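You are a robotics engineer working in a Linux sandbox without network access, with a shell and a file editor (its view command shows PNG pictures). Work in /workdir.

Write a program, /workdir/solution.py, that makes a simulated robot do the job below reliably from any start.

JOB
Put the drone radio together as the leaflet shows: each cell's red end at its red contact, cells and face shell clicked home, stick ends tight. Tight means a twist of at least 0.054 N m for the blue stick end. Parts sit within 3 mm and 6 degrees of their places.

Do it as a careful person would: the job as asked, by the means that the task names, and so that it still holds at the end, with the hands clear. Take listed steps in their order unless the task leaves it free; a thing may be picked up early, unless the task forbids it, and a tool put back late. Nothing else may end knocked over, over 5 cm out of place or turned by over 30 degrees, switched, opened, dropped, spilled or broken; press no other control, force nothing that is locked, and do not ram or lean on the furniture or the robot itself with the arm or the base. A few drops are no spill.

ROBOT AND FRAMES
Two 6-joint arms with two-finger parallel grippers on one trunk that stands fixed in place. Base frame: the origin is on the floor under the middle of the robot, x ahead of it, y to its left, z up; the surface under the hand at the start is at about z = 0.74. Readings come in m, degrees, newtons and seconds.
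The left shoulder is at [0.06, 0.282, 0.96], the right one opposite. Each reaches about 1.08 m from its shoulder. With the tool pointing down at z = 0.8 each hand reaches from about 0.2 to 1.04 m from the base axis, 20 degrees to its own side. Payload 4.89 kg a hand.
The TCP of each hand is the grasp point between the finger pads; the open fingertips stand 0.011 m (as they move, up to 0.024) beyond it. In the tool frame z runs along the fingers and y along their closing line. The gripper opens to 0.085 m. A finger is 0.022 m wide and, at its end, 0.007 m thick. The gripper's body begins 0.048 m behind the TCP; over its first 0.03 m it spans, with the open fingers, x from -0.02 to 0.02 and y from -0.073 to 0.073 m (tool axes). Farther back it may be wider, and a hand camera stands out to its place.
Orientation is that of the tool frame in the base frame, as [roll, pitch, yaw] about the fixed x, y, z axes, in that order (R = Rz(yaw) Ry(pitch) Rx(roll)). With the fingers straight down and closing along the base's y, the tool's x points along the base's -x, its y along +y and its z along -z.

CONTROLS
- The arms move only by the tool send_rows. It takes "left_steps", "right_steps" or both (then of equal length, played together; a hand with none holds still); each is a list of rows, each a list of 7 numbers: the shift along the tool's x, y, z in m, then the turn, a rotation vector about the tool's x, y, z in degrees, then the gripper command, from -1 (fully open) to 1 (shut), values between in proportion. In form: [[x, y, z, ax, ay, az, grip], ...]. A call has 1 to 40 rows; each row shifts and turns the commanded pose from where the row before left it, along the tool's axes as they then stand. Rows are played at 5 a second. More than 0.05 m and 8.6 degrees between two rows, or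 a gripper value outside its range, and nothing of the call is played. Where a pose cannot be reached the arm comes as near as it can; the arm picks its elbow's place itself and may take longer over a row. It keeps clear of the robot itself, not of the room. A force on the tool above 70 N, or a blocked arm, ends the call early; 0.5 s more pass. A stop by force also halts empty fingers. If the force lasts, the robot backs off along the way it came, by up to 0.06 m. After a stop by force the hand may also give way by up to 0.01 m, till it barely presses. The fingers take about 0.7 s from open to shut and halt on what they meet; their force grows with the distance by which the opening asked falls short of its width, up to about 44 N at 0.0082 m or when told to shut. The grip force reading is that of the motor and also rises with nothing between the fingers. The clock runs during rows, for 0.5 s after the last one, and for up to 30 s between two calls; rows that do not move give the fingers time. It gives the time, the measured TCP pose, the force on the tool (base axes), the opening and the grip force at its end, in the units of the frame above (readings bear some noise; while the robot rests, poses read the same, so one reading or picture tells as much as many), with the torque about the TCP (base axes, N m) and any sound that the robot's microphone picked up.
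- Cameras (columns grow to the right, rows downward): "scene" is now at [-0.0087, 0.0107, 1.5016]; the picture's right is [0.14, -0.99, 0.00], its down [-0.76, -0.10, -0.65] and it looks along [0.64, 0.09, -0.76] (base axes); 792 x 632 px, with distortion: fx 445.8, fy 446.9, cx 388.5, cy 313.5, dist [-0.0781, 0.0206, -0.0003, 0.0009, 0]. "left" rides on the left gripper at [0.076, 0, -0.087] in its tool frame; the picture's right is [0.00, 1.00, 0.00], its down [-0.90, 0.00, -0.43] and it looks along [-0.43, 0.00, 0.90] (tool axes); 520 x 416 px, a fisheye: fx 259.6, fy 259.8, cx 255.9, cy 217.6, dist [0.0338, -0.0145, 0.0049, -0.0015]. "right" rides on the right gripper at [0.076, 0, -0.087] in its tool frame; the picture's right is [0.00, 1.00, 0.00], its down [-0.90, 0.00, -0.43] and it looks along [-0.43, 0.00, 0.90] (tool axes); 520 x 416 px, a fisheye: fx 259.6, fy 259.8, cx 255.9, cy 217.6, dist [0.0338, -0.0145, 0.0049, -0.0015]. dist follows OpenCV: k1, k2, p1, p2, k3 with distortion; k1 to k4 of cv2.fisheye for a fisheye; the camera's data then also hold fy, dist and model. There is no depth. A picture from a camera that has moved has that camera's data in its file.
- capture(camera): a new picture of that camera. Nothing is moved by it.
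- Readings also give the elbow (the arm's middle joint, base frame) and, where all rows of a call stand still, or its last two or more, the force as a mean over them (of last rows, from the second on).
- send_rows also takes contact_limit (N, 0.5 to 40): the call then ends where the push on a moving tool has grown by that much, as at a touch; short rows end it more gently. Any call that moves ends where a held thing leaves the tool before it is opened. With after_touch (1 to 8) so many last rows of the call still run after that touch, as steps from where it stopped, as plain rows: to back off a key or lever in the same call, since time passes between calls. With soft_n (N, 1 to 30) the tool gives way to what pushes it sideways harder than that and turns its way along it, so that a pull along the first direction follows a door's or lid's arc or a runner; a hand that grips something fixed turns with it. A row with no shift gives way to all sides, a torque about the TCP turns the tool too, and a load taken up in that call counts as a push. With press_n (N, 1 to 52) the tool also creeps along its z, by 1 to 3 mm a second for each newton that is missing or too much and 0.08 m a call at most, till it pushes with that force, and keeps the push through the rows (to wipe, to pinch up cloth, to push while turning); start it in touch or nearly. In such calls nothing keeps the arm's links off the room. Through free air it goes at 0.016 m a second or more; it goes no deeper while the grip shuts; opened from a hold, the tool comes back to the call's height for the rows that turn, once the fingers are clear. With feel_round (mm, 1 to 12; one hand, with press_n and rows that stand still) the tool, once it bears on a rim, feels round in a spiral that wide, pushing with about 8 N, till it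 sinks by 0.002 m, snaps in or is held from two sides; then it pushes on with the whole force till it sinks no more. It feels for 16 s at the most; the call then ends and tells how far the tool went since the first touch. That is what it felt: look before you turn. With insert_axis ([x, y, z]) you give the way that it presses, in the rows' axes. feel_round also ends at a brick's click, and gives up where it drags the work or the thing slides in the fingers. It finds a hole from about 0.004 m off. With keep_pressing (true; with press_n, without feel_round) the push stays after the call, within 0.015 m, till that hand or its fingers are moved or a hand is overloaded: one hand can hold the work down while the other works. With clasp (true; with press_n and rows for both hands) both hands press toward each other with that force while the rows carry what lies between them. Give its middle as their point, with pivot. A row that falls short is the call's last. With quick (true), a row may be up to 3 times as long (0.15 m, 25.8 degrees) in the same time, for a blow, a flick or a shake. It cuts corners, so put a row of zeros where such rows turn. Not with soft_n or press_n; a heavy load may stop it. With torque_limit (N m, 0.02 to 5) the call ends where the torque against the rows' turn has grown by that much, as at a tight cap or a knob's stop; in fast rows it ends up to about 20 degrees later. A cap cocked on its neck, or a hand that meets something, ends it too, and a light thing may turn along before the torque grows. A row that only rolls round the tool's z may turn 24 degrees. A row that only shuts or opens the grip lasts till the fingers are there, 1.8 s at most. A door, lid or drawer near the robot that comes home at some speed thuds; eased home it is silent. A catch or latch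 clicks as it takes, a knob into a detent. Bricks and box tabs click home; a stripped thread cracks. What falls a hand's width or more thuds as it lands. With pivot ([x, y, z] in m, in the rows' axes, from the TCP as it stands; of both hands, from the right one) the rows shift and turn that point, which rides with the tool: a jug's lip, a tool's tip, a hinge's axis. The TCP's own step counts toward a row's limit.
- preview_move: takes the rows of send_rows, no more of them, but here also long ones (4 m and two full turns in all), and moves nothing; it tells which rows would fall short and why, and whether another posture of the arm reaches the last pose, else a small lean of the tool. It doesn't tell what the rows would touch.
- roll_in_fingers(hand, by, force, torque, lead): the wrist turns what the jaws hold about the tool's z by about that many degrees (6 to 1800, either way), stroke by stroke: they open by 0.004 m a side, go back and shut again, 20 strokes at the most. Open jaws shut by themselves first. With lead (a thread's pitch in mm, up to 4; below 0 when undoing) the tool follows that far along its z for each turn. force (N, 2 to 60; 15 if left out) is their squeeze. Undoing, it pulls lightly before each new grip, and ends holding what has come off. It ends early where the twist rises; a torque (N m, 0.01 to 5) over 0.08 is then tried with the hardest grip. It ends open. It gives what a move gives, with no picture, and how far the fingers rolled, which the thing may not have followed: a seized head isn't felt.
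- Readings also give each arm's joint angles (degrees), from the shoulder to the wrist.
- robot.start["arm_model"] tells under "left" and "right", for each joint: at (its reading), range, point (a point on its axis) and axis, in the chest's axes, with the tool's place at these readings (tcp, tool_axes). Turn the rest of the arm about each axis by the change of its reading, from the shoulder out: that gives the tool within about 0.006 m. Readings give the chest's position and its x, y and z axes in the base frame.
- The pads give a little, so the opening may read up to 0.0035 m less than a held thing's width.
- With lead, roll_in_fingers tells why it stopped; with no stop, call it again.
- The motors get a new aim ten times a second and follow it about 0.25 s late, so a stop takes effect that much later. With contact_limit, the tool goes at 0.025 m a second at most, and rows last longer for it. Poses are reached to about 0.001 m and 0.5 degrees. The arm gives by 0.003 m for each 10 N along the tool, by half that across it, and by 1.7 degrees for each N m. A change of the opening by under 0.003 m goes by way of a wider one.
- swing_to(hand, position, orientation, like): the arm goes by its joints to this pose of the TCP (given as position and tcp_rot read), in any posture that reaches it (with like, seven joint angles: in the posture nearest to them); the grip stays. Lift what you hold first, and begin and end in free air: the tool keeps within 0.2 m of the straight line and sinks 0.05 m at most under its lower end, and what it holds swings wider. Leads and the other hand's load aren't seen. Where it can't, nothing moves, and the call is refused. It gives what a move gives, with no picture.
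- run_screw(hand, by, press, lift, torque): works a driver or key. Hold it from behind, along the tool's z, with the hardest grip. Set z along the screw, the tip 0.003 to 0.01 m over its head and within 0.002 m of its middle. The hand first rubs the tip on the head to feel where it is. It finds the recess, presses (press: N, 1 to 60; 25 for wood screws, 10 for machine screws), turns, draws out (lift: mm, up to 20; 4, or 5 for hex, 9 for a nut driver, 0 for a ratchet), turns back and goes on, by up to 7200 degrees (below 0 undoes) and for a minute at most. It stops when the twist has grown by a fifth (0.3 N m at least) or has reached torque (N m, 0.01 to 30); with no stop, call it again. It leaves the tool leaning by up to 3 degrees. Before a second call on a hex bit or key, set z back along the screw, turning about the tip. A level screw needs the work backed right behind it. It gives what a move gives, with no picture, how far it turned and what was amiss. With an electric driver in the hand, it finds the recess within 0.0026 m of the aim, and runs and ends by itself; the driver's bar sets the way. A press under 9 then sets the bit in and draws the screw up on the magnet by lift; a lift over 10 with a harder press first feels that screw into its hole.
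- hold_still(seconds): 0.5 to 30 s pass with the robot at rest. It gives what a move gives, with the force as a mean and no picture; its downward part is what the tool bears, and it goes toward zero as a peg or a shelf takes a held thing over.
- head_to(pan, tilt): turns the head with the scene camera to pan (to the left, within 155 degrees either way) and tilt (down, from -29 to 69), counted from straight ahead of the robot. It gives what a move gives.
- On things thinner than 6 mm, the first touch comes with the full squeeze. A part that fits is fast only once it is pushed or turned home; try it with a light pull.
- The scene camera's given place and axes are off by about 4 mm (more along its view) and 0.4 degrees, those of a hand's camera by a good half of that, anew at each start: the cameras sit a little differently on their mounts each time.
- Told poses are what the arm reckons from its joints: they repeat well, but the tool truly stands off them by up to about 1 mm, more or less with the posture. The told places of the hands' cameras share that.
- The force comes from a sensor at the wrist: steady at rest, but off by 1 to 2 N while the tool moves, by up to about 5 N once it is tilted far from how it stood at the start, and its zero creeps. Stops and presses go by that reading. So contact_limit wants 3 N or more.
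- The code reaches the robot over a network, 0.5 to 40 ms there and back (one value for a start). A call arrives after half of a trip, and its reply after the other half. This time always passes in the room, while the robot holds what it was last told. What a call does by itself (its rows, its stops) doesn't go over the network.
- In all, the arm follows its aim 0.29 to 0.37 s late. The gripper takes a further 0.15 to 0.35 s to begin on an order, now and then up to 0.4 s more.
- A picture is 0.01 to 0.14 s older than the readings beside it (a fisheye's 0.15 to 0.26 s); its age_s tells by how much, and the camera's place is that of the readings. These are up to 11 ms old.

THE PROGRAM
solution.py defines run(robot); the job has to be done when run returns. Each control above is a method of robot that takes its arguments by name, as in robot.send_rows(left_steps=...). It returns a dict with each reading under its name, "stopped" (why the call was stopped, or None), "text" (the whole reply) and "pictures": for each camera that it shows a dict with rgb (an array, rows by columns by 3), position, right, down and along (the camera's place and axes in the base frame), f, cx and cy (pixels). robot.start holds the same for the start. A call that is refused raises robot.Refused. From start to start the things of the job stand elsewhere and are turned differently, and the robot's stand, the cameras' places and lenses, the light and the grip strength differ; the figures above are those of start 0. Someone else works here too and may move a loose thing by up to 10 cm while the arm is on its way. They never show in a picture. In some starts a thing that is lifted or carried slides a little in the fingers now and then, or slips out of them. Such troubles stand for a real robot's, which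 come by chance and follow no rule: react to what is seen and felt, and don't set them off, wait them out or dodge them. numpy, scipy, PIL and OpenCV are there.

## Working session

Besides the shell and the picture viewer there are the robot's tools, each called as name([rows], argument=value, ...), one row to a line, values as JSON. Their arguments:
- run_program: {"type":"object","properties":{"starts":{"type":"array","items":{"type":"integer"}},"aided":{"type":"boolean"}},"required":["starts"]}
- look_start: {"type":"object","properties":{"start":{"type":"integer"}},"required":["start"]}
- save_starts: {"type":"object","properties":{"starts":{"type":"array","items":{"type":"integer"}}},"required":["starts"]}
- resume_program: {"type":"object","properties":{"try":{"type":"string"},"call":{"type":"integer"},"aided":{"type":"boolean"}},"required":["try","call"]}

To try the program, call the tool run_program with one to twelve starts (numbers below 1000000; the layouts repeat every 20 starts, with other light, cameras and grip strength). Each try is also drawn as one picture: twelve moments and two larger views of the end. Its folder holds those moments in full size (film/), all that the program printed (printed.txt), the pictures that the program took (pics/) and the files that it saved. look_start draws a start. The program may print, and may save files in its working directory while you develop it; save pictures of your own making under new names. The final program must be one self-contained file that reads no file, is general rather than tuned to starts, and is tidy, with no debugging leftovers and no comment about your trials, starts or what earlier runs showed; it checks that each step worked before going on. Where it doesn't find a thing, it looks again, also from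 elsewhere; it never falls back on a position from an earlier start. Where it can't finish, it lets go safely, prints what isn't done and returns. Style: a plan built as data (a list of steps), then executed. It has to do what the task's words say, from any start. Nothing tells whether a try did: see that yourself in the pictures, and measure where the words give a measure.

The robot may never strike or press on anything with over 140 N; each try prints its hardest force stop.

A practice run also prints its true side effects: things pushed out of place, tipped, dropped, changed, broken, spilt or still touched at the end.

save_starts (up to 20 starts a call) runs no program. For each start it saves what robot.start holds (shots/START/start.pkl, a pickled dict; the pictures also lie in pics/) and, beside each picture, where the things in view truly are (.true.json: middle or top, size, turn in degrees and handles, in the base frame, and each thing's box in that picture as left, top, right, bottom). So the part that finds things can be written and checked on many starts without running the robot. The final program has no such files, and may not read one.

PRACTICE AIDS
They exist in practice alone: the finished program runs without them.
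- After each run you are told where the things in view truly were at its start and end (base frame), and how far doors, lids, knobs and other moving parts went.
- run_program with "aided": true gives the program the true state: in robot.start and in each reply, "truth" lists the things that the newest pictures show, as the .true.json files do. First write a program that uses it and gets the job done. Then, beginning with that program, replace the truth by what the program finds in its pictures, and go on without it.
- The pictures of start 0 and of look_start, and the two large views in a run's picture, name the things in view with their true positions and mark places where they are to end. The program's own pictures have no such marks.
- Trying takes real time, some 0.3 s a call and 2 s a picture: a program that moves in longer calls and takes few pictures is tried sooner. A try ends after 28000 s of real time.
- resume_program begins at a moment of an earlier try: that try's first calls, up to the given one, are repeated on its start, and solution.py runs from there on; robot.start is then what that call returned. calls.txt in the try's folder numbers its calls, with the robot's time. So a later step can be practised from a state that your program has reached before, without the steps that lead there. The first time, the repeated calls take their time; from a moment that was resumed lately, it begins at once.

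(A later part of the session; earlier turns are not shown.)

```bash
cd /workdir; grep -n 'measure_radio\|!!!\|grasp \[\|held' runs/045_start576/out.txt | cut -c1-150 | sed -n 1,70p
```

```text
50:   grasp [462.5, 160.7, 768.9] [179.6, 5.1, -180.0] h0 [18. 32.  4.]
58:   !!! mount the right cell: the fingers met something
67:   fit measure_radio back 2 [684.7, 155.0, 740.0] [104.7, -0.0, 0.0] d [0.6, -0.3, 0.0] 0.1deg q0.63
77:   grasp [462.7, 161.1, 762.9] [-90.3, 4.5, -180.0] h-90 [65. 79.  4.]
86:   !!! mount the right cell: the cell has to be taken afresh
98:   fit measure_radio back 2 [684.6, 155.2, 740.0] [104.7, -0.0, 0.0] d [-0.1, 0.2, 0.0] 0.0deg q0.64
108:   grasp [540.6, 238.9, 766.4] [87.3, -0.2, -176.2] h93 [18.  32.   3.8]
117:   !!! mount the right cell: the fingers missed the cell
127:   fit measure_radio back 2 [684.6, 155.1, 740.0] [104.7, -0.0, 0.0] d [0.0, -0.1, 0.0] 0.0deg q0.64
144:   grasp [582.5, 273.6, 766.1] [170.5, -2.5, 179.6] h9 [18.  32.   2.9]
155:   !!! DROP right cell 0.1 [594.5, 266.6, 783.6] [0.945, 0.328, -0.0]
158:   !!! mount the right cell: the cell slipped out of the fingers
168:   fit measure_radio back 2 [684.8, 155.0, 740.0] [104.7, -0.0, 0.0] d [0.2, -0.1, 0.0] 0.1deg q0.63
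178:   grasp [583.9, 283.3, 765.8] [-22.0, -0.7, 179.7] h-158 [18.  32.   3.9]
190:   held 0.9 [1.1, 0.3, -0.7] [-0.3, 0.8, 0.0]
191:   fit measure_radio back 1 [687.9, 156.4, 740.0] [104.9, -0.0, 0.0] d [3.1, 1.4, 0.0] 0.2deg q0.47
195:   held 0.88 [0.1, 0.1, -0.2] [-0.2, 0.1, -0.0]
196:   fit measure_radio back 1 [687.9, 155.5, 740.0] [104.7, -0.0, 0.0] d [-0.0, -0.9, 0.0] 0.2deg q0.45
197:   !!! mount the right cell: the radio has been moved
209:   fit measure_radio back 2 [684.8, 155.1, 740.0] [104.7, -0.0, 0.0] d [-3.1, -1.3, 0.0] 0.2deg q0.65
219:   grasp [527.5, 263.8, 766.6] [-91.4, -0.0, -178.5] h-89 [18. 32.  4.]
231:   held 0.86 [1.0, 0.3, -0.3] [-0.2, -1.3, 0.0]
232:   fit measure_radio back 1 [687.8, 155.4, 740.0] [104.7, -0.0, 0.0] d [2.9, 0.3, 0.0] 0.0deg q0.41
233:   !!! mount the right cell: the radio has been moved
245:   fit measure_radio back 2 [684.7, 155.1, 740.0] [104.7, -0.0, 0.0] d [-0.1, 0.0, 0.0] 0.0deg q0.64
255:   grasp [528.8, 264.2, 766.2] [-90.5, -0.0, -179.5] h-89 [18. 32.  4.]
264:#156 t326 move<travel<go [16] l p[621.5,229.8,802.4] r[179.7,-0.7,98.0] F[-0.7,-0.3,1.0] Tz0.02 g0.0/15 stopped in row 8 (left hand): the held thi
265:   !!! mount the right cell: the cell slipped out of the fingers
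275:   fit measure_radio back 2 [684.7, 155.0, 740.0] [104.7, -0.0, 0.0] d [-0.0, -0.0, 0.0] 0.0deg q0.64
285:   grasp [597.6, 246.2, 766.3] [-78.4, -0.5, 177.5] h-102 [18. 32.  4.]
297:   held 0.89 [0.6, 0.2, -0.3] [-0.6, 2.3, 0.0]
298:   fit measure_radio back 1 [688.3, 156.4, 740.0] [105.2, -0.0, 0.0] d [3.6, 1.4, 0.0] 0.5deg q0.47
302:   held 0.9 [0.1, 0.1, -0.2] [-0.2, 0.2, -0.0]
303:   fit measure_radio back 1 [688.1, 155.9, 740.0] [107.2, -0.0, 0.0] d [-0.2, -0.5, 0.0] 2.0deg q0.37
304:   !!! mount the right cell: the radio has been moved
316:   fit measure_radio back 2 [684.7, 155.2, 740.0] [104.7, -0.0, 0.0] d [-3.6, -1.2, 0.0] 0.5deg q0.63
326:   grasp [528.8, 263.2, 765.7] [-91.1, -0.0, -179.6] h-89 [18.  32.   3.9]
338:   held 0.88 [1.0, 0.3, -0.9] [-0.1, -0.2, -0.0]
339:   fit measure_radio back 1 [688.1, 155.5, 740.0] [104.6, -0.0, 0.0] d [3.4, 0.3, 0.0] 0.1deg q0.44
340:   !!! mount the right cell: the radio has been moved
352:   fit measure_radio back 2 [684.6, 155.0, 740.0] [104.7, -0.0, 0.0] d [-0.1, -0.2, 0.0] 0.0deg q0.63
362:   grasp [527.7, 263.2, 766.4] [-91.5, -0.0, -178.6] h-89 [18. 32.  4.]
374:   held 0.89 [0.7, 0.3, -0.6] [-0.0, -1.2, 0.0]
375:   fit measure_radio back 1 [687.8, 154.7, 740.0] [104.4, -0.0, 0.0] d [3.2, -0.4, 0.0] 0.2deg q0.47
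379:   held 0.88 [-0.0, 0.0, -0.0] [0.0, 0.1, -0.0]
380:   fit measure_radio back 1 [687.6, 156.1, 740.0] [104.9, -0.0, 0.0] d [-0.2, 1.4, 0.0] 0.5deg q0.38
381:   !!! mount the right cell: the radio has been moved
393:   fit measure_radio back 2 [684.7, 155.1, 740.0] [104.7, -0.0, 0.1] d [-3.1, 0.4, -0.0] 0.3deg q0.64
403:   grasp [528.0, 263.7, 766.2] [-91.1, -0.0, -179.0] h-89 [18. 32.  4.]
415:   held 0.88 [0.7, 0.2, -0.6] [0.2, -0.4, -0.0]
416:   fit measure_radio back 1 [688.3, 156.2, 740.0] [105.3, -0.0, 0.1] d [3.6, 1.2, 0.0] 0.6deg q0.49
420:   held 0.88 [-0.1, 0.1, 0.2] [-0.2, 0.0, 0.0]
421:   fit measure_radio back 1 [687.6, 155.2, 740.0] [104.6, -0.0, 0.1] d [-0.7, -1.0, 0.0] 0.7deg q0.43
422:   !!! mount the right cell: the radio has been moved
434:   fit measure_radio back 2 [684.7, 154.9, 740.0] [104.7, -0.0, 0.1] d [-3.6, -1.3, 0.0] 0.6deg q0.64
444:   grasp [527.6, 263.2, 766.3] [-91.3, -0.0, -178.7] h-89 [18. 32.  4.]
456:   held 0.89 [1.1, 0.3, -0.8] [-0.5, -1.1, 0.0]
457:   fit measure_radio back 1 [688.1, 153.9, 740.0] [104.5, -0.0, 0.1] d [3.5, -1.0, 0.0] 0.2deg q0.42
458:   !!! mount the right cell: the radio has been moved
470:   fit measure_radio back 2 [684.6, 155.1, 740.0] [104.7, -0.0, 0.1] d [-0.0, 0.2, 0.0] 0.1deg q0.65
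480:   grasp [528.6, 264.5, 766.1] [-89.6, -0.0, 177.8] h-90 [18.  32.   2.8]
492:   held 0.88 [0.6, 0.3, -1.2] [-0.3, 1.8, 0.0]
493:   fit measure_radio back 1 [688.2, 153.8, 740.0] [104.5, -0.0, 0.1] d [3.5, -1.3, 0.0] 0.1deg q0.45
494:   !!! mount the right cell: the radio has been moved
506:   fit measure_radio back 2 [684.7, 155.1, 740.0] [104.7, -0.0, 0.1] d [0.1, 0.0, 0.0] 0.0deg q0.65
516:   grasp [527.5, 263.4, 766.0] [-91.1, -0.0, -179.2] h-89 [18. 32.  4.]
528:   held 0.89 [0.4, 0.3, -1.0] [-0.1, -0.7, -0.0]
529:   fit measure_radio back 1 [687.8, 156.0, 740.0] [104.9, -0.0, 0.1] d [3.1, 0.8, 0.0] 0.2deg q0.47
533:   held 0.89 [-0.1, -0.0, -0.0] [-0.0, 0.2, 0.0]
534:   fit measure_radio back 1 [687.9, 156.1, 740.0] [104.9, -0.0, 0.1] d [0.2, 0.1, 0.0] 0.0deg q0.50
```

```bash
cd /workdir; ls; wc -l src/*; cat build.sh; cat rs.sh
```

```text
ba.py
base.py
build.sh
cal0.py
cases1.pkl
cases2.pkl
cases3.pkl
cr.py
ds.py
dv.py
ed.py
fs.py
gj.py
hs.py
lg.py
lib.py
m0.npy
mkcases.py
pics
plug.pkl
replay.py
rs.sh
runs
shape.py
shots
so.sh
solution.py
src
st.py
start0
t_find.py
t_search.py
tab.py
tend.py
tfall.py
tr.sh
tsurv.py
v
vz.py
x_inject.py
x_pocket.py
x_radio.py
xs.py
   91 src/a_geom.py
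  219 src/b_models.py
  340 src/c_vision.py
  226 src/d_kinds.py
  174 src/e_hand.py
  253 src/f_bench.py
  428 src/g_job.py
   81 src/z_dev.py
 1812 total
#!/bin/bash
cd /workdir; cat src/[a-y]_*.py > lib.py
[ "$1" = dev ] && cat lib.py src/z_dev.py $2 > solution.py
[ "$1" = final ] && cp lib.py solution.py
exit 0
#!/bin/bash
# rs.sh RUN : short story of each start
for d in /workdir/runs/$1*; do echo "== $(basename $d)"; grep '!!!\|real time\|Error' $d/out.txt | sed 's/   !!! //; s/mount the //; s/tighten the/T/; s/ out of the fingers//; s/\] \[.*/]/; s/, /,/g' | cut -c1-${2:-75} | uniq -c | sed 's/^ *1 //; s/^ *//' | tr '\n' '|'; echo; done
```

```bash
cd /workdir; sed -n 150,330p runs/045_start576/out.txt | cut -c1-200
```

```text
#88 t191 move<pick<mount [5] l p[584.7,273.7,816.0] r[-179.8,-2.5,-170.0] F[-0.01,0.26,-0.15] Tz0.02 g32.0/0 
#89 t194 feel<pick<mount [12,4] l p[582.8,273.2,766.5] r[-179.8,-2.5,-170.0] F[0.06,0.17,0.04] Tz-0.01 g32.0/0 
#90 t196 open<shut<pick [1] l p[582.8,273.2,766.4] r[-179.8,-2.5,-170.0] F[0.06,0.26,0.26] Tz0.0 g18.2/20 
#91 t198 move<_bring2<mount [6] l p[583.0,273.4,802.3] r[-179.8,-2.5,-170.0] F[-0.33,0.16,-0.7] Tz-0.01 g18.2/20 
#92 t199 move<_bring2<mount [6] l p[594.7,266.8,802.1] r[-179.8,0.0,-160.9] F[0.07,-0.18,-0.76] Tz0.0 g18.2/19 
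   !!! DROP right cell 0.1 [594.5, 266.6, 783.6] [0.945, 0.328, -0.0]
#93 t201 _bring2<mount<carry_out [3] l p[594.7,266.8,802.1] r[-179.8,0.0,-160.9] F[-0.18,-0.2,-0.33] Tz0.0 g28.4/0 
#94 t203 _bring2<mount<carry_out [5] l p[594.7,266.8,802.1] r[-179.8,0.0,-160.9] F[-0.24,-0.1,-0.24] Tz-0.01 g0.0/16 
   !!! mount the right cell: the cell slipped out of the fingers
#95 t205 open<let_go<free_hands [1] l p[594.7,266.8,802.1] r[-179.8,0.0,-160.9] F[-0.27,-0.04,-0.17] Tz-0.01 g7.9/0 
#96 t207 move<let_go<free_hands [7] l p[594.5,266.8,845.0] r[-179.8,0.0,-160.9] F[-0.12,0.17,-0.29] Tz-0.02 g7.9/0 
#97 t209 open<let_go<free_hands [1] l p[594.5,266.8,845.0] r[-179.8,0.0,-160.9] F[-0.01,0.12,-0.32] Tz-0.02 g85.1/0 
#98 t211 move<travel<go [9] l p[669.9,236.8,844.9] r[-179.9,-0.2,-179.6] F[0.02,-0.12,-0.36] Tz0.01 g85.1/0 
#99 capture left look<look_from<look_twice
   T  shell[674,152,751]y104t0 gimbal[464,-47,762]y-87t0 gimbal[650,-4,762]y-152t0 m cell[584,283,749]y22t56 m cell[550,-2,749]y-73t0  shell[642,399,757]y-65t0 ck end[689,-181,749]y162t0 ck end[727,-4
#100 t213 move<travel<go [6] l p[704.9,201.2,845.0] r[179.9,0.2,179.9] F[-0.03,-0.06,-0.1] Tz0.0 g85.1/0 
#101 capture left look<look_from<look_twice
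   T  shell[674,152,751]y104t0 gimbal[464,-47,762]y-87t0 gimbal[650,-4,762]y-152t0 m cell[584,283,749]y22t56 m cell[550,-2,749]y-73t0  shell[642,399,757]y-65t0 ck end[689,-181,749]y162t0 ck end[727,-4
   fit measure_radio back 2 [684.8, 155.0, 740.0] [104.7, -0.0, 0.0] d [0.2, -0.1, 0.0] 0.1deg q0.63
   fit rate cell 2 [707.6, 206.1, 761.2] [-0.247, 0.969, -0.006] d [3.0, 4.6, 4.2] 0.6deg q0.06
   >>> right cell 0.0 [ 3.7 -4.1  4.2] 0.6
#102 t217 move<travel<go [11] l p[560.1,302.4,844.4] r[-179.8,-0.1,179.9] F[-0.36,0.05,-0.34] Tz0.0 g85.1/0 
#103 capture left look<look_from<look_twice
   T  shell[674,152,751]y104t0 gimbal[464,-47,762]y-87t0 gimbal[650,-4,762]y-152t0 m cell[584,283,749]y22t56 m cell[550,-2,749]y-73t0  shell[642,399,757]y-65t0 ck end[689,-181,749]y162t0 ck end[727,-4
#104 t219 move<travel<go [8] l p[595.2,266.2,845.7] r[-179.8,-0.1,179.9] F[-0.1,0.03,-0.23] Tz-0.01 g85.1/0 
#105 capture left look<look_from<look_twice
   T  shell[674,152,751]y104t0 gimbal[464,-47,762]y-87t0 gimbal[650,-4,762]y-152t0 m cell[584,283,749]y22t56 m cell[550,-2,749]y-73t0  shell[642,399,757]y-65t0 ck end[689,-181,749]y162t0 ck end[727,-4
   sight cell 2  0.80 [584, 283, 749] [0.93, 0.37, -0.01] ; 0.07 [626, 273, 745] [-0.59, 0.81, -0.01]
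   grasp [583.9, 283.3, 765.8] [-22.0, -0.7, 179.7] h-158 [18.  32.   3.9]
#106 t226 move<travel<go [26] l p[585.1,283.2,831.0] r[179.9,0.6,22.0] F[0.17,-0.24,-0.15] Tz0.01 g85.1/0 
#107 capture left look<look_from<pick
   T  shell[674,152,751]y104t0 gimbal[464,-47,762]y-87t0 gimbal[650,-4,762]y-152t0 m cell[584,283,749]y22t56 m cell[550,-2,749]y-73t0  shell[642,399,757]y-65t0 ck end[689,-181,749]y162t0 ck end[727,-4
   fit rate cell 1 [583.5, 283.0, 748.5] [0.926, 0.376, -0.014] d [-0.1, -0.2, -0.0] 0.1deg q0.92
#108 t228 open<pick<mount [1] l p[585.1,283.2,831.0] r[179.9,0.6,22.0] F[0.23,-0.3,-0.23] Tz0.01 g31.7/0 
#109 t229 move<pick<mount [5] l p[585.0,283.4,815.9] r[179.9,0.6,22.0] F[-0.05,0.01,-0.12] Tz0.01 g31.7/0 
#110 t233 feel<pick<mount [13,4] l p[584.1,283.2,765.5] r[179.9,0.6,22.0] F[-0.23,0.01,-0.06] Tz0.0 g31.7/0 
#111 t234 open<shut<pick [1] l p[584.1,283.1,765.5] r[179.8,0.6,22.0] F[-0.19,-0.07,-0.08] Tz0.0 g17.5/19 
#112 t238 move<travel<go [19] l p[705.0,202.0,801.1] r[179.7,-0.2,104.5] F[-0.29,-0.1,-0.5] Tz0.0 g17.5/20 
#113 capture left look<look_from<bring
   T  shell[674,152,751]y104t0 gimbal[464,-47,762]y-87t0 gimbal[650,-4,762]y-152t0 m cell[705,202,784]y105t56 m cell[550,-2,749]y-73t0  shell[642,399,757]y-65t0 ck end[689,-181,749]y162t0 ck end[727,-
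   held 0.9 [1.1, 0.3, -0.7] [-0.3, 0.8, 0.0]
   fit measure_radio back 1 [687.9, 156.4, 740.0] [104.9, -0.0, 0.0] d [3.1, 1.4, 0.0] 0.2deg q0.47
#114 t240 move<travel<go [5] l p[708.0,201.9,791.6] r[179.7,0.8,104.5] F[-0.15,-0.46,-0.42] Tz0.02 g17.5/20 
#115 capture left look<look_from<bring
   T  shell[674,152,751]y104t0 gimbal[464,-47,762]y-87t0 gimbal[650,-4,762]y-152t0 m cell[708,202,775]y105t56 m cell[550,-2,749]y-73t0  shell[642,399,757]y-65t0 ck end[689,-181,749]y162t0 ck end[727,-
   held 0.88 [0.1, 0.1, -0.2] [-0.2, 0.1, -0.0]
   fit measure_radio back 1 [687.9, 155.5, 740.0] [104.7, -0.0, 0.0] d [-0.0, -0.9, 0.0] 0.2deg q0.45
   !!! mount the right cell: the radio has been moved
#116 t246 move<travel<go [19] l p[528.0,263.7,790.8] r[180.0,0.7,90.0] F[-0.05,-0.08,-0.52] Tz0.01 g17.5/19 
#117 t250 feel<set_down<free_hands [19,4] l p[527.9,263.7,765.5] r[180.0,0.6,90.0] F[-0.2,-0.1,0.5] Tz0.0 g17.5/20 stopped in row 15 (left hand): TOUCH
#118 t251 open<let_go<release [1] l p[527.8,263.7,765.5] r[180.0,0.6,90.0] F[0.05,-0.15,0.19] Tz0.0 g25.7/0 
#119 t253 move<let_go<release [8] l p[528.0,264.6,845.0] r[180.0,0.6,90.0] F[-0.42,-0.08,-0.3] Tz-0.01 g25.7/0 
#120 t255 open<let_go<release [1] l p[528.0,264.6,845.0] r[180.0,0.6,90.0] F[-0.27,-0.01,-0.65] Tz-0.02 g85.1/0 
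#121 t259 move<travel<go [16] l p[672.3,238.5,844.6] r[-179.7,-0.3,179.9] F[0.04,-0.23,-0.31] Tz0.02 g85.1/0 
#122 capture left look<look_from<look_twice
   T  shell[674,152,751]y104t0 gimbal[464,-47,762]y-87t0 gimbal[650,-4,762]y-152t0 m cell[528,264,749]y90t56 m cell[550,-2,749]y-73t0  shell[642,399,757]y-65t0 ck end[689,-181,749]y162t0 ck end[727,-4
#123 t261 move<travel<go [8] l p[708.3,202.8,845.5] r[-179.9,0.2,179.9] F[-0.22,0.14,-0.29] Tz-0.03 g85.1/0 
#124 capture left look<look_from<look_twice
   T  shell[674,152,751]y104t0 gimbal[464,-47,762]y-87t0 gimbal[650,-4,762]y-152t0 m cell[528,264,749]y90t56 m cell[550,-2,749]y-73t0  shell[642,399,757]y-65t0 ck end[689,-181,749]y162t0 ck end[727,-4
   fit measure_radio back 2 [684.8, 155.1, 740.0] [104.7, -0.0, 0.0] d [-3.1, -1.3, 0.0] 0.2deg q0.65
   fit rate cell 2 [708.6, 196.3, 765.1] [-0.225, 0.974, -0.009] d [3.9, -5.3, 8.1] 1.8deg q0.03
   >>> right cell 0.0 [-6.1 -2.5  8.1] 1.8
#125 t264 move<travel<go [10] l p[492.4,299.0,844.7] r[179.7,0.2,-179.6] F[-0.37,0.02,-0.4] Tz0.0 g85.1/0 
#126 capture left look<look_from<look_twice
   T  shell[674,152,751]y104t0 gimbal[464,-47,762]y-87t0 gimbal[650,-4,762]y-152t0 m cell[528,264,749]y90t56 m cell[550,-2,749]y-73t0  shell[642,399,757]y-65t0 ck end[689,-181,749]y162t0 ck end[727,-4
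#127 t267 move<travel<go [7] l p[528.1,264.3,845.3] r[-179.7,-0.1,179.8] F[0.07,-0.04,-0.3] Tz0.02 g85.1/0 
#128 capture left look<look_from<look_twice
   T  shell[674,152,751]y104t0 gimbal[464,-47,762]y-87t0 gimbal[650,-4,762]y-152t0 m cell[528,264,749]y90t56 m cell[550,-2,749]y-73t0  shell[642,399,757]y-65t0 ck end[689,-181,749]y162t0 ck end[727,-4
   sight cell 2  0.91 [527, 265, 749] [-0.02, 1.0, 0.03] ; 0.16 [528, 316, 749] [-0.01, -1.0, 0.0] ; 0.03 [502, 303, 749] [0.87, -0.48, 0.09]
   grasp [527.5, 263.8, 766.6] [-91.4, -0.0, -178.5] h-89 [18. 32.  4.]
#129 t272 move<travel<go [18] l p[528.1,262.0,831.6] r[-179.9,-1.6,91.3] F[-0.21,0.16,0.01] Tz0.0 g85.1/0 
#130 capture left look<look_from<pick
   T  shell[674,152,751]y104t0 gimbal[464,-47,762]y-87t0 gimbal[650,-4,762]y-152t0 m cell[528,264,749]y90t56 m cell[550,-2,749]y-73t0  shell[642,399,757]y-65t0 ck end[689,-181,749]y162t0 ck end[727,-4
   fit rate cell 1 [527.6, 264.2, 749.4] [-0.01, 1.0, 0.027] d [0.1, -0.1, -0.0] 0.8deg q0.98
#131 t274 open<pick<mount [1] l p[528.1,262.0,831.6] r[-179.9,-1.6,91.3] F[-0.12,0.21,-0.05] Tz0.0 g32.3/0 
#132 t276 move<pick<mount [5] l p[528.3,262.1,816.7] r[179.6,-1.7,90.8] F[0.18,0.16,-0.17] Tz0.01 g32.0/0 
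#133 t279 feel<pick<mount [13,4] l p[528.2,263.5,766.7] r[179.6,-1.7,90.8] F[0.03,0.01,-0.08] Tz0.01 g32.0/0 
#134 t280 open<shut<pick [1] l p[528.2,263.4,766.7] r[179.6,-1.8,90.8] F[-0.11,0.0,-0.03] Tz0.01 g17.5/20 
#135 t284 move<travel<go [16] l p[705.1,201.5,801.7] r[179.6,-0.2,105.1] F[-0.03,-0.12,-0.66] Tz0.01 g17.5/20 
#136 capture left look<look_from<bring
   T  shell[674,152,751]y104t0 gimbal[464,-47,762]y-87t0 gimbal[650,-4,762]y-152t0 m cell[705,202,784]y105t55 m cell[550,-2,749]y-73t0  shell[642,399,757]y-65t0 ck end[689,-181,749]y162t0 ck end[727,-
   held 0.86 [1.0, 0.3, -0.3] [-0.2, -1.3, 0.0]
   fit measure_radio back 1 [687.8, 155.4, 740.0] [104.7, -0.0, 0.0] d [2.9, 0.3, 0.0] 0.0deg q0.41
   !!! mount the right cell: the radio has been moved
#137 t290 move<travel<go [17] l p[529.2,263.7,791.3] r[-180.0,-1.6,89.9] F[0.03,0.02,-0.46] Tz0.01 g17.5/20 
#138 t293 feel<set_down<free_hands [19,4] l p[529.2,263.7,766.7] r[-180.0,-1.7,89.9] F[-0.4,0.1,0.5] Tz0.0 g17.5/20 stopped in row 15 (left hand): TOUCH
#139 t295 open<let_go<release [1] l p[529.2,263.7,766.8] r[-180.0,-1.6,89.9] F[-0.2,0.1,0.03] Tz0.01 g25.7/0 
#140 t297 move<let_go<release [8] l p[528.5,263.8,844.9] r[-180.0,-1.6,89.9] F[-0.39,-0.03,-0.33] Tz-0.01 g25.7/0 
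#141 t299 open<let_go<release [1] l p[528.4,263.8,844.8] r[-180.0,-1.6,89.9] F[-0.14,-0.05,-0.4] Tz-0.01 g84.8/0 
#142 t303 move<travel<go [16] l p[669.2,237.6,845.1] r[-179.9,-0.3,179.9] F[-0.4,0.07,-0.28] Tz0.0 g84.8/0 
#143 capture left look<look_from<look_twice
   T  shell[674,152,751]y104t0 gimbal[464,-47,762]y-87t0 gimbal[650,-4,762]y-152t0 m cell[529,264,749]y90t56 m cell[550,-2,749]y-73t0  shell[642,399,757]y-65t0 ck end[689,-181,749]y162t0 ck end[727,-4
#144 t305 move<travel<go [8] l p[705.0,201.7,845.1] r[-180.0,0.2,179.9] F[0.15,-0.06,-0.56] Tz0.0 g84.8/0 
#145 capture left look<look_from<look_twice
   T  shell[674,152,751]y104t0 gimbal[464,-47,762]y-87t0 gimbal[650,-4,762]y-152t0 m cell[529,264,749]y90t56 m cell[550,-2,749]y-73t0  shell[642,399,757]y-65t0 ck end[689,-181,749]y162t0 ck end[727,-4
   fit measure_radio back 2 [684.7, 155.1, 740.0] [104.7, -0.0, 0.0] d [-0.1, 0.0, 0.0] 0.0deg q0.64
   fit rate cell 2 [707.2, 192.6, 758.2] [-0.266, 0.963, 0.05] d [2.7, -9.1, 1.2] 2.9deg q0.13
   >>> right cell 0.01 [-9.4 -0.3  1.2] 2.9
#146 t309 move<travel<go [10] l p[494.6,299.2,844.7] r[-180.0,0.2,179.9] F[-0.49,0.18,-0.59] Tz0.01 g84.8/0 
#147 capture left look<look_from<look_twice
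   T  shell[674,152,751]y104t0 gimbal[464,-47,762]y-87t0 gimbal[650,-4,762]y-152t0 m cell[529,264,749]y90t56 m cell[550,-2,749]y-73t0  shell[642,399,757]y-65t0 ck end[689,-181,749]y162t0 ck end[727,-4
#148 t311 move<travel<go [7] l p[529.7,265.4,844.8] r[-179.9,-0.2,-179.6] F[0.01,-0.09,-0.52] Tz0.01 g84.8/0 
#149 capture left look<look_from<look_twice
   T  shell[674,152,751]y104t0 gimbal[464,-47,762]y-87t0 gimbal[650,-4,762]y-152t0 m cell[529,264,749]y90t56 m cell[550,-2,749]y-73t0  shell[642,399,757]y-65t0 ck end[689,-181,749]y162t0 ck end[727,-4
   sight cell 2  0.93 [529, 265, 749] [-0.01, 1.0, 0.01] ; 0.16 [527, 316, 751] [0.04, -1.0, -0.06] ; 0.04 [505, 307, 748] [0.82, -0.57, 0.05]
   grasp [528.8, 264.2, 766.2] [-90.5, -0.0, -179.5] h-89 [18. 32.  4.]
#150 t316 move<travel<go [18] l p[528.7,263.7,831.3] r[180.0,-0.2,90.5] F[-0.12,0.03,-0.15] Tz0.01 g84.8/0 
#151 capture left look<look_from<pick
   T  shell[674,152,751]y104t0 gimbal[464,-47,762]y-87t0 gimbal[650,-4,762]y-152t0 m cell[529,264,749]y90t56 m cell[550,-2,749]y-73t0  shell[642,399,757]y-65t0 ck end[689,-181,749]y162t0 ck end[727,-4
   fit rate cell 1 [528.7, 264.3, 749.0] [-0.002, 1.0, 0.009] d [-0.1, -0.1, -0.0] 0.4deg q0.99
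#152 t318 open<pick<mount [1] l p[528.7,263.7,831.3] r[180.0,-0.2,90.5] F[-0.25,0.03,-0.18] Tz0.02 g32.3/0 
#153 t319 move<pick<mount [5] l p[529.0,263.6,816.3] r[179.6,-0.8,90.0] F[0.07,-0.19,-0.05] Tz0.02 g32.3/0 
#154 t323 feel<pick<mount [13,4] l p[529.2,264.2,766.5] r[179.6,-0.8,90.0] F[-0.21,0.04,0.09] Tz0.02 g32.3/0 
#155 t324 open<shut<pick [1] l p[529.2,264.2,766.5] r[179.6,-0.9,90.0] F[-0.23,-0.08,0.08] Tz0.01 g17.5/20 
#156 t326 move<travel<go [16] l p[621.5,229.8,802.4] r[179.7,-0.7,98.0] F[-0.7,-0.3,1.0] Tz0.02 g0.0/15 stopped in row 8 (left hand): the held thing left the tool; the commanded pose is now the measur
   !!! mount the right cell: the cell slipped out of the fingers
#157 t328 open<let_go<free_hands [1] l p[621.3,231.5,800.9] r[179.9,-0.7,97.5] F[-0.25,0.0,-0.29] Tz0.02 g7.9/0 
#158 t330 move<let_go<free_hands [7] l p[621.4,230.5,844.2] r[179.9,-0.7,97.5] F[-0.1,0.0,-0.48] Tz-0.01 g7.9/0 
#159 t331 open<let_go<free_hands [1] l p[621.3,230.5,844.1] r[179.9,-0.7,97.5] F[-0.05,-0.07,-0.63] Tz0.0 g85.1/0 
#160 t335 move<travel<go [17] l p[669.0,237.7,843.8] r[180.0,-0.6,179.7] F[-0.34,0.22,-0.37] Tz0.0 g85.1/0 
#161 capture left look<look_from<look_twice
   T  shell[674,152,751]y104t0 gimbal[464,-47,762]y-87t0 gimbal[650,-4,762]y-152t0 m cell[598,246,749]y78t30 m cell[550,-2,749]y-73t0  shell[642,399,757]y-65t0 ck end[689,-181,749]y162t0 ck end[727,-4
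#162 t338 move<travel<go [8] l p[704.8,201.4,844.8] r[179.8,0.2,-179.8] F[-0.39,-0.04,-0.3] Tz0.0 g85.1/0 
#163 capture left look<look_from<look_twice
   T  shell[674,152,751]y104t0 gimbal[464,-47,762]y-87t0 gimbal[650,-4,762]y-152t0 m cell[598,246,749]y78t30 m cell[550,-2,749]y-73t0  shell[642,399,757]y-65t0 ck end[689,-181,749]y162t0 ck end[727,-4
   fit measure_radio back 2 [684.7, 155.0, 740.0] [104.7, -0.0, 0.0] d [-0.0, -0.0, 0.0] 0.0deg q0.64
   fit rate cell 2 [708.5, 202.6, 760.3] [-0.24, 0.971, 0.004] d [4.0, 1.0, 3.3] 0.8deg q0.03
   >>> right cell 0.0 [-0.  -4.1  3.3] 0.8
#164 t341 move<travel<go [10] l p[587.2,265.4,844.5] r[-179.9,0.0,179.7] F[-0.43,0.24,-0.29] Tz0.01 g85.1/0 
#165 capture left look<look_from<look_twice
   T  shell[674,152,751]y104t0 gimbal[464,-47,762]y-87t0 gimbal[650,-4,762]y-152t0 m cell[598,246,749]y78t30 m cell[550,-2,749]y-73t0  shell[642,399,757]y-65t0 ck end[689,-181,749]y162t0 ck end[727,-4
#166 t343 move<travel<go [7] l p[622.4,230.0,845.7] r[-179.9,0.0,-179.8] F[-0.18,-0.05,-0.29] Tz0.0 g85.1/0 
#167 capture left look<look_from<look_twice
   T  shell[674,152,751]y104t0 gimbal[464,-47,762]y-87t0 gimbal[650,-4,762]y-152t0 m cell[598,246,749]y78t30 m cell[550,-2,749]y-73t0  shell[642,399,757]y-65t0 ck end[689,-181,749]y162t0 ck end[727,-4
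   sight cell 2  0.88 [598, 246, 749] [0.2, 0.98, -0.04] ; 0.16 [607, 297, 749] [-0.17, -0.98, -0.05] ; 0.06 [628, 265, 747] [-0.98, 0.22, 0.0]
   grasp [597.6, 246.2, 766.3] [-78.4, -0.5, 177.5] h-102 [18. 32.  4.]
#168 t349 move<travel<go [20] l p[598.4,249.1,831.3] r[179.8,2.5,78.3] F[-0.06,-0.25,-0.42] Tz0.02 g85.1/0 
#169 capture left look<look_from<pick
   T  shell[674,152,751]y104t0 gimbal[464,-47,762]y-87t0 gimbal[650,-4,762]y-152t0 m cell[598,246,749]y78t30 m cell[550,-2,749]y-73t0  shell[642,399,757]y-65t0 ck end[689,-181,749]y162t0 ck end[727,-4
   fit rate cell 1 [597.7, 245.0, 749.1] [0.191, 0.981, -0.044] d [0.2, -0.4, -0.0] 0.6deg q0.82
#170 t351 open<pick<mount [1] l p[598.4,249.1,831.3] r[179.8,2.5,78.3] F[0.02,-0.31,-0.44] Tz0.01 g32.0/0 
#171 t352 move<pick<mount [5] l p[597.9,247.8,816.1] r[179.8,2.5,79.2] F[0.06,0.22,-0.23] Tz0.02 g32.0/0 
#172 t355 feel<pick<mount [12,4] l p[597.8,245.8,766.1] r[179.8,2.5,79.2] F[0.0,0.11,-0.15] Tz0.01 g32.0/0 
#173 t357 open<shut<pick [1] l p[597.8,245.8,766.1] r[179.8,2.5,79.2] F[0.05,0.12,0.04] Tz0.02 g17.5/20 
#174 t360 move<travel<go [13] l p[704.3,201.4,800.9] r[179.7,-0.2,104.9] F[0.04,-0.16,-0.86] Tz0.01 g17.5/20 
#175 capture left look<look_from<bring
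   T  shell[674,152,751]y104t0 gimbal[464,-47,762]y-87t0 gimbal[650,-4,762]y-152t0 m cell[704,202,784]y105t32 m cell[550,-2,749]y-73t0  shell[642,399,757]y-65t0 ck end[689,-181,749]y162t0 ck end[727,-
   held 0.89 [0.6, 0.2, -0.3] [-0.6, 2.3, 0.0]
   fit measure_radio back 1 [688.3, 156.4, 740.0] [105.2, -0.0, 0.0] d [3.6, 1.4, 0.0] 0.5deg q0.47
#176 t362 move<travel<go [5] l p[708.1,202.7,792.5] r[-179.8,2.5,104.9] F[-0.04,-0.12,-1.05] Tz0.0 g17.5/20 
#177 capture left look<look_from<bring
   T  shell[674,152,751]y104t0 gimbal[464,-47,762]y-87t0 gimbal[650,-4,762]y-152t0 m cell[708,203,775]y105t32 m cell[550,-2,749]y-73t0  shell[642,399,757]y-65t0 ck end[689,-181,749]y162t0 ck end[727,-
   held 0.9 [0.1, 0.1, -0.2] [-0.2, 0.2, -0.0]
   fit measure_radio back 1 [688.1, 155.9, 740.0] [107.2, -0.0, 0.0] d [-0.2, -0.5, 0.0] 2.0deg q0.37
   !!! mount the right cell: the radio has been moved
#178 t368 move<travel<go [19] l p[528.6,263.1,789.6] r[179.8,2.3,90.1] F[0.08,-0.25,-0.78] Tz0.03 g17.5/19 
#179 t371 feel<set_down<free_hands [19,4] l p[528.8,263.5,766.1] r[179.8,2.3,90.1] F[-0.1,0.4,0.2] Tz0.02 g17.5/20 stopped in row 14 (left hand): TOUCH
#180 t373 open<let_go<release [1] l p[528.8,263.5,766.1] r[179.8,2.3,90.1] F[-0.1,0.14,-0.25] Tz0.01 g25.7/0 
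#181 t375 move<let_go<release [8] l p[528.2,264.2,844.7] r[179.8,2.3,90.1] F[-0.46,0.03,-0.41] Tz0.0 g25.7/0 
#182 t377 open<let_go<release [1] l p[528.3,264.2,844.8] r[179.8,2.3,90.1] F[-0.14,0.06,-0.55] Tz-0.01 g85.1/0 
#183 t381 move<travel<go [18] l p[672.5,238.0,845.3] r[179.9,0.2,-179.9] F[-0.08,0.08,-0.22] Tz0.02 g85.1/0 
#184 capture left look<look_from<look_twice
   T  shell[674,152,751]y104t0 gimbal[464,-47,762]y-87t0 gimbal[650,-4,762]y-152t0 m cell[529,263,749]y90t34 m cell[550,-2,749]y-73t0  shell[642,399,757]y-65t0 ck end[689,-181,749]y162t0 ck end[727,-4
#185 t383 move<travel<go [6] l p[708.0,203.1,845.6] r[-179.7,-0.2,179.8] F[0.03,-0.11,-0.46] Tz-0.01 g85.1/0 
#186 capture left look<look_from<look_twice
   T  shell[674,152,751]y104t0 gimbal[464,-47,762]y-87t0 gimbal[650,-4,762]y-152t0 m cell[529,263,749]y90t34 m cell[550,-2,749]y-73t0  shell[642,399,757]y-65t0 ck end[689,-181,749]y162t0 ck end[727,-4
   fit measure_radio back 2 [684.7, 155.2, 740.0] [104.7, -0.0, 0.0] d [-3.6, -1.2, 0.0] 0.5deg q0.63
   fit rate cell 2 [708.5, 192.8, 758.1] [-0.278, 0.96, 0.041] d [3.9, -8.9, 1.0] 2.7deg q0.10
   >>> right cell 0.01 [-9.7 -1.5  1. ] 2.7
#187 t387 move<travel<go [12] l p[494.3,298.8,844.0] r[180.0,0.0,-179.8] F[-0.38,0.15,-0.14] Tz0.01 g85.1/0 
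#188 capture left look<look_from<look_twice
   T  shell[674,152,751]y104t0 gimbal[464,-47,762]y-87t0 gimbal[650,-4,762]y-152t0 m cell[529,263,749]y90t34 m cell[550,-2,749]y-73t0  shell[642,399,757]y-65t0 ck end[689,-181,749]y162t0 ck end[727,-4
#189 t389 move<travel<go [7] l p[529.2,264.3,844.9] r[-180.0,0.1,179.7] F[-0.1,-0.24,-0.3] Tz0.02 g85.1/0 
#190 capture left look<look_from<look_twice
   T  shell[674,152,751]y104t0 gimbal[464,-47,762]y-87t0 gimbal[650,-4,762]y-152t0 m cell[529,263,749]y90t34 m cell[550,-2,749]y-73t0  shell[642,399,757]y-65t0 ck end[689,-181,749]y162t0 ck end[727,-4
   sight cell 2  0.92 [529, 264, 749] [-0.02, 1.0, 0.01] ; 0.16 [529, 315, 748] [0.0, -1.0, 0.0] ; 0.04 [506, 309, 750] [0.76, -0.65, -0.05]
   grasp [528.8, 263.2, 765.7] [-91.1, -0.0, -179.6] h-89 [18.  32.   3.9]
#191 t394 move<travel<go [18] l p[529.1,263.1,830.8] r[180.0,-0.1,91.2] F[-0.21,-0.23,-0.18] Tz0.0 g85.1/0 
#192 capture left look<look_from<pick
   T  shell[674,152,751]y104t0 gimbal[464,-47,762]y-87t0 gimbal[650,-4,762]y-152t0 m cell[529,263,749]y90t34 m cell[550,-2,749]y-73t0  shell[642,399,757]y-65t0 ck end[689,-181,749]y162t0 ck end[727,-4
   fit rate cell 1 [528.4, 263.1, 748.5] [-0.014, 1.0, 0.006] d [-0.4, -0.2, -0.0] 0.3deg q0.98
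```

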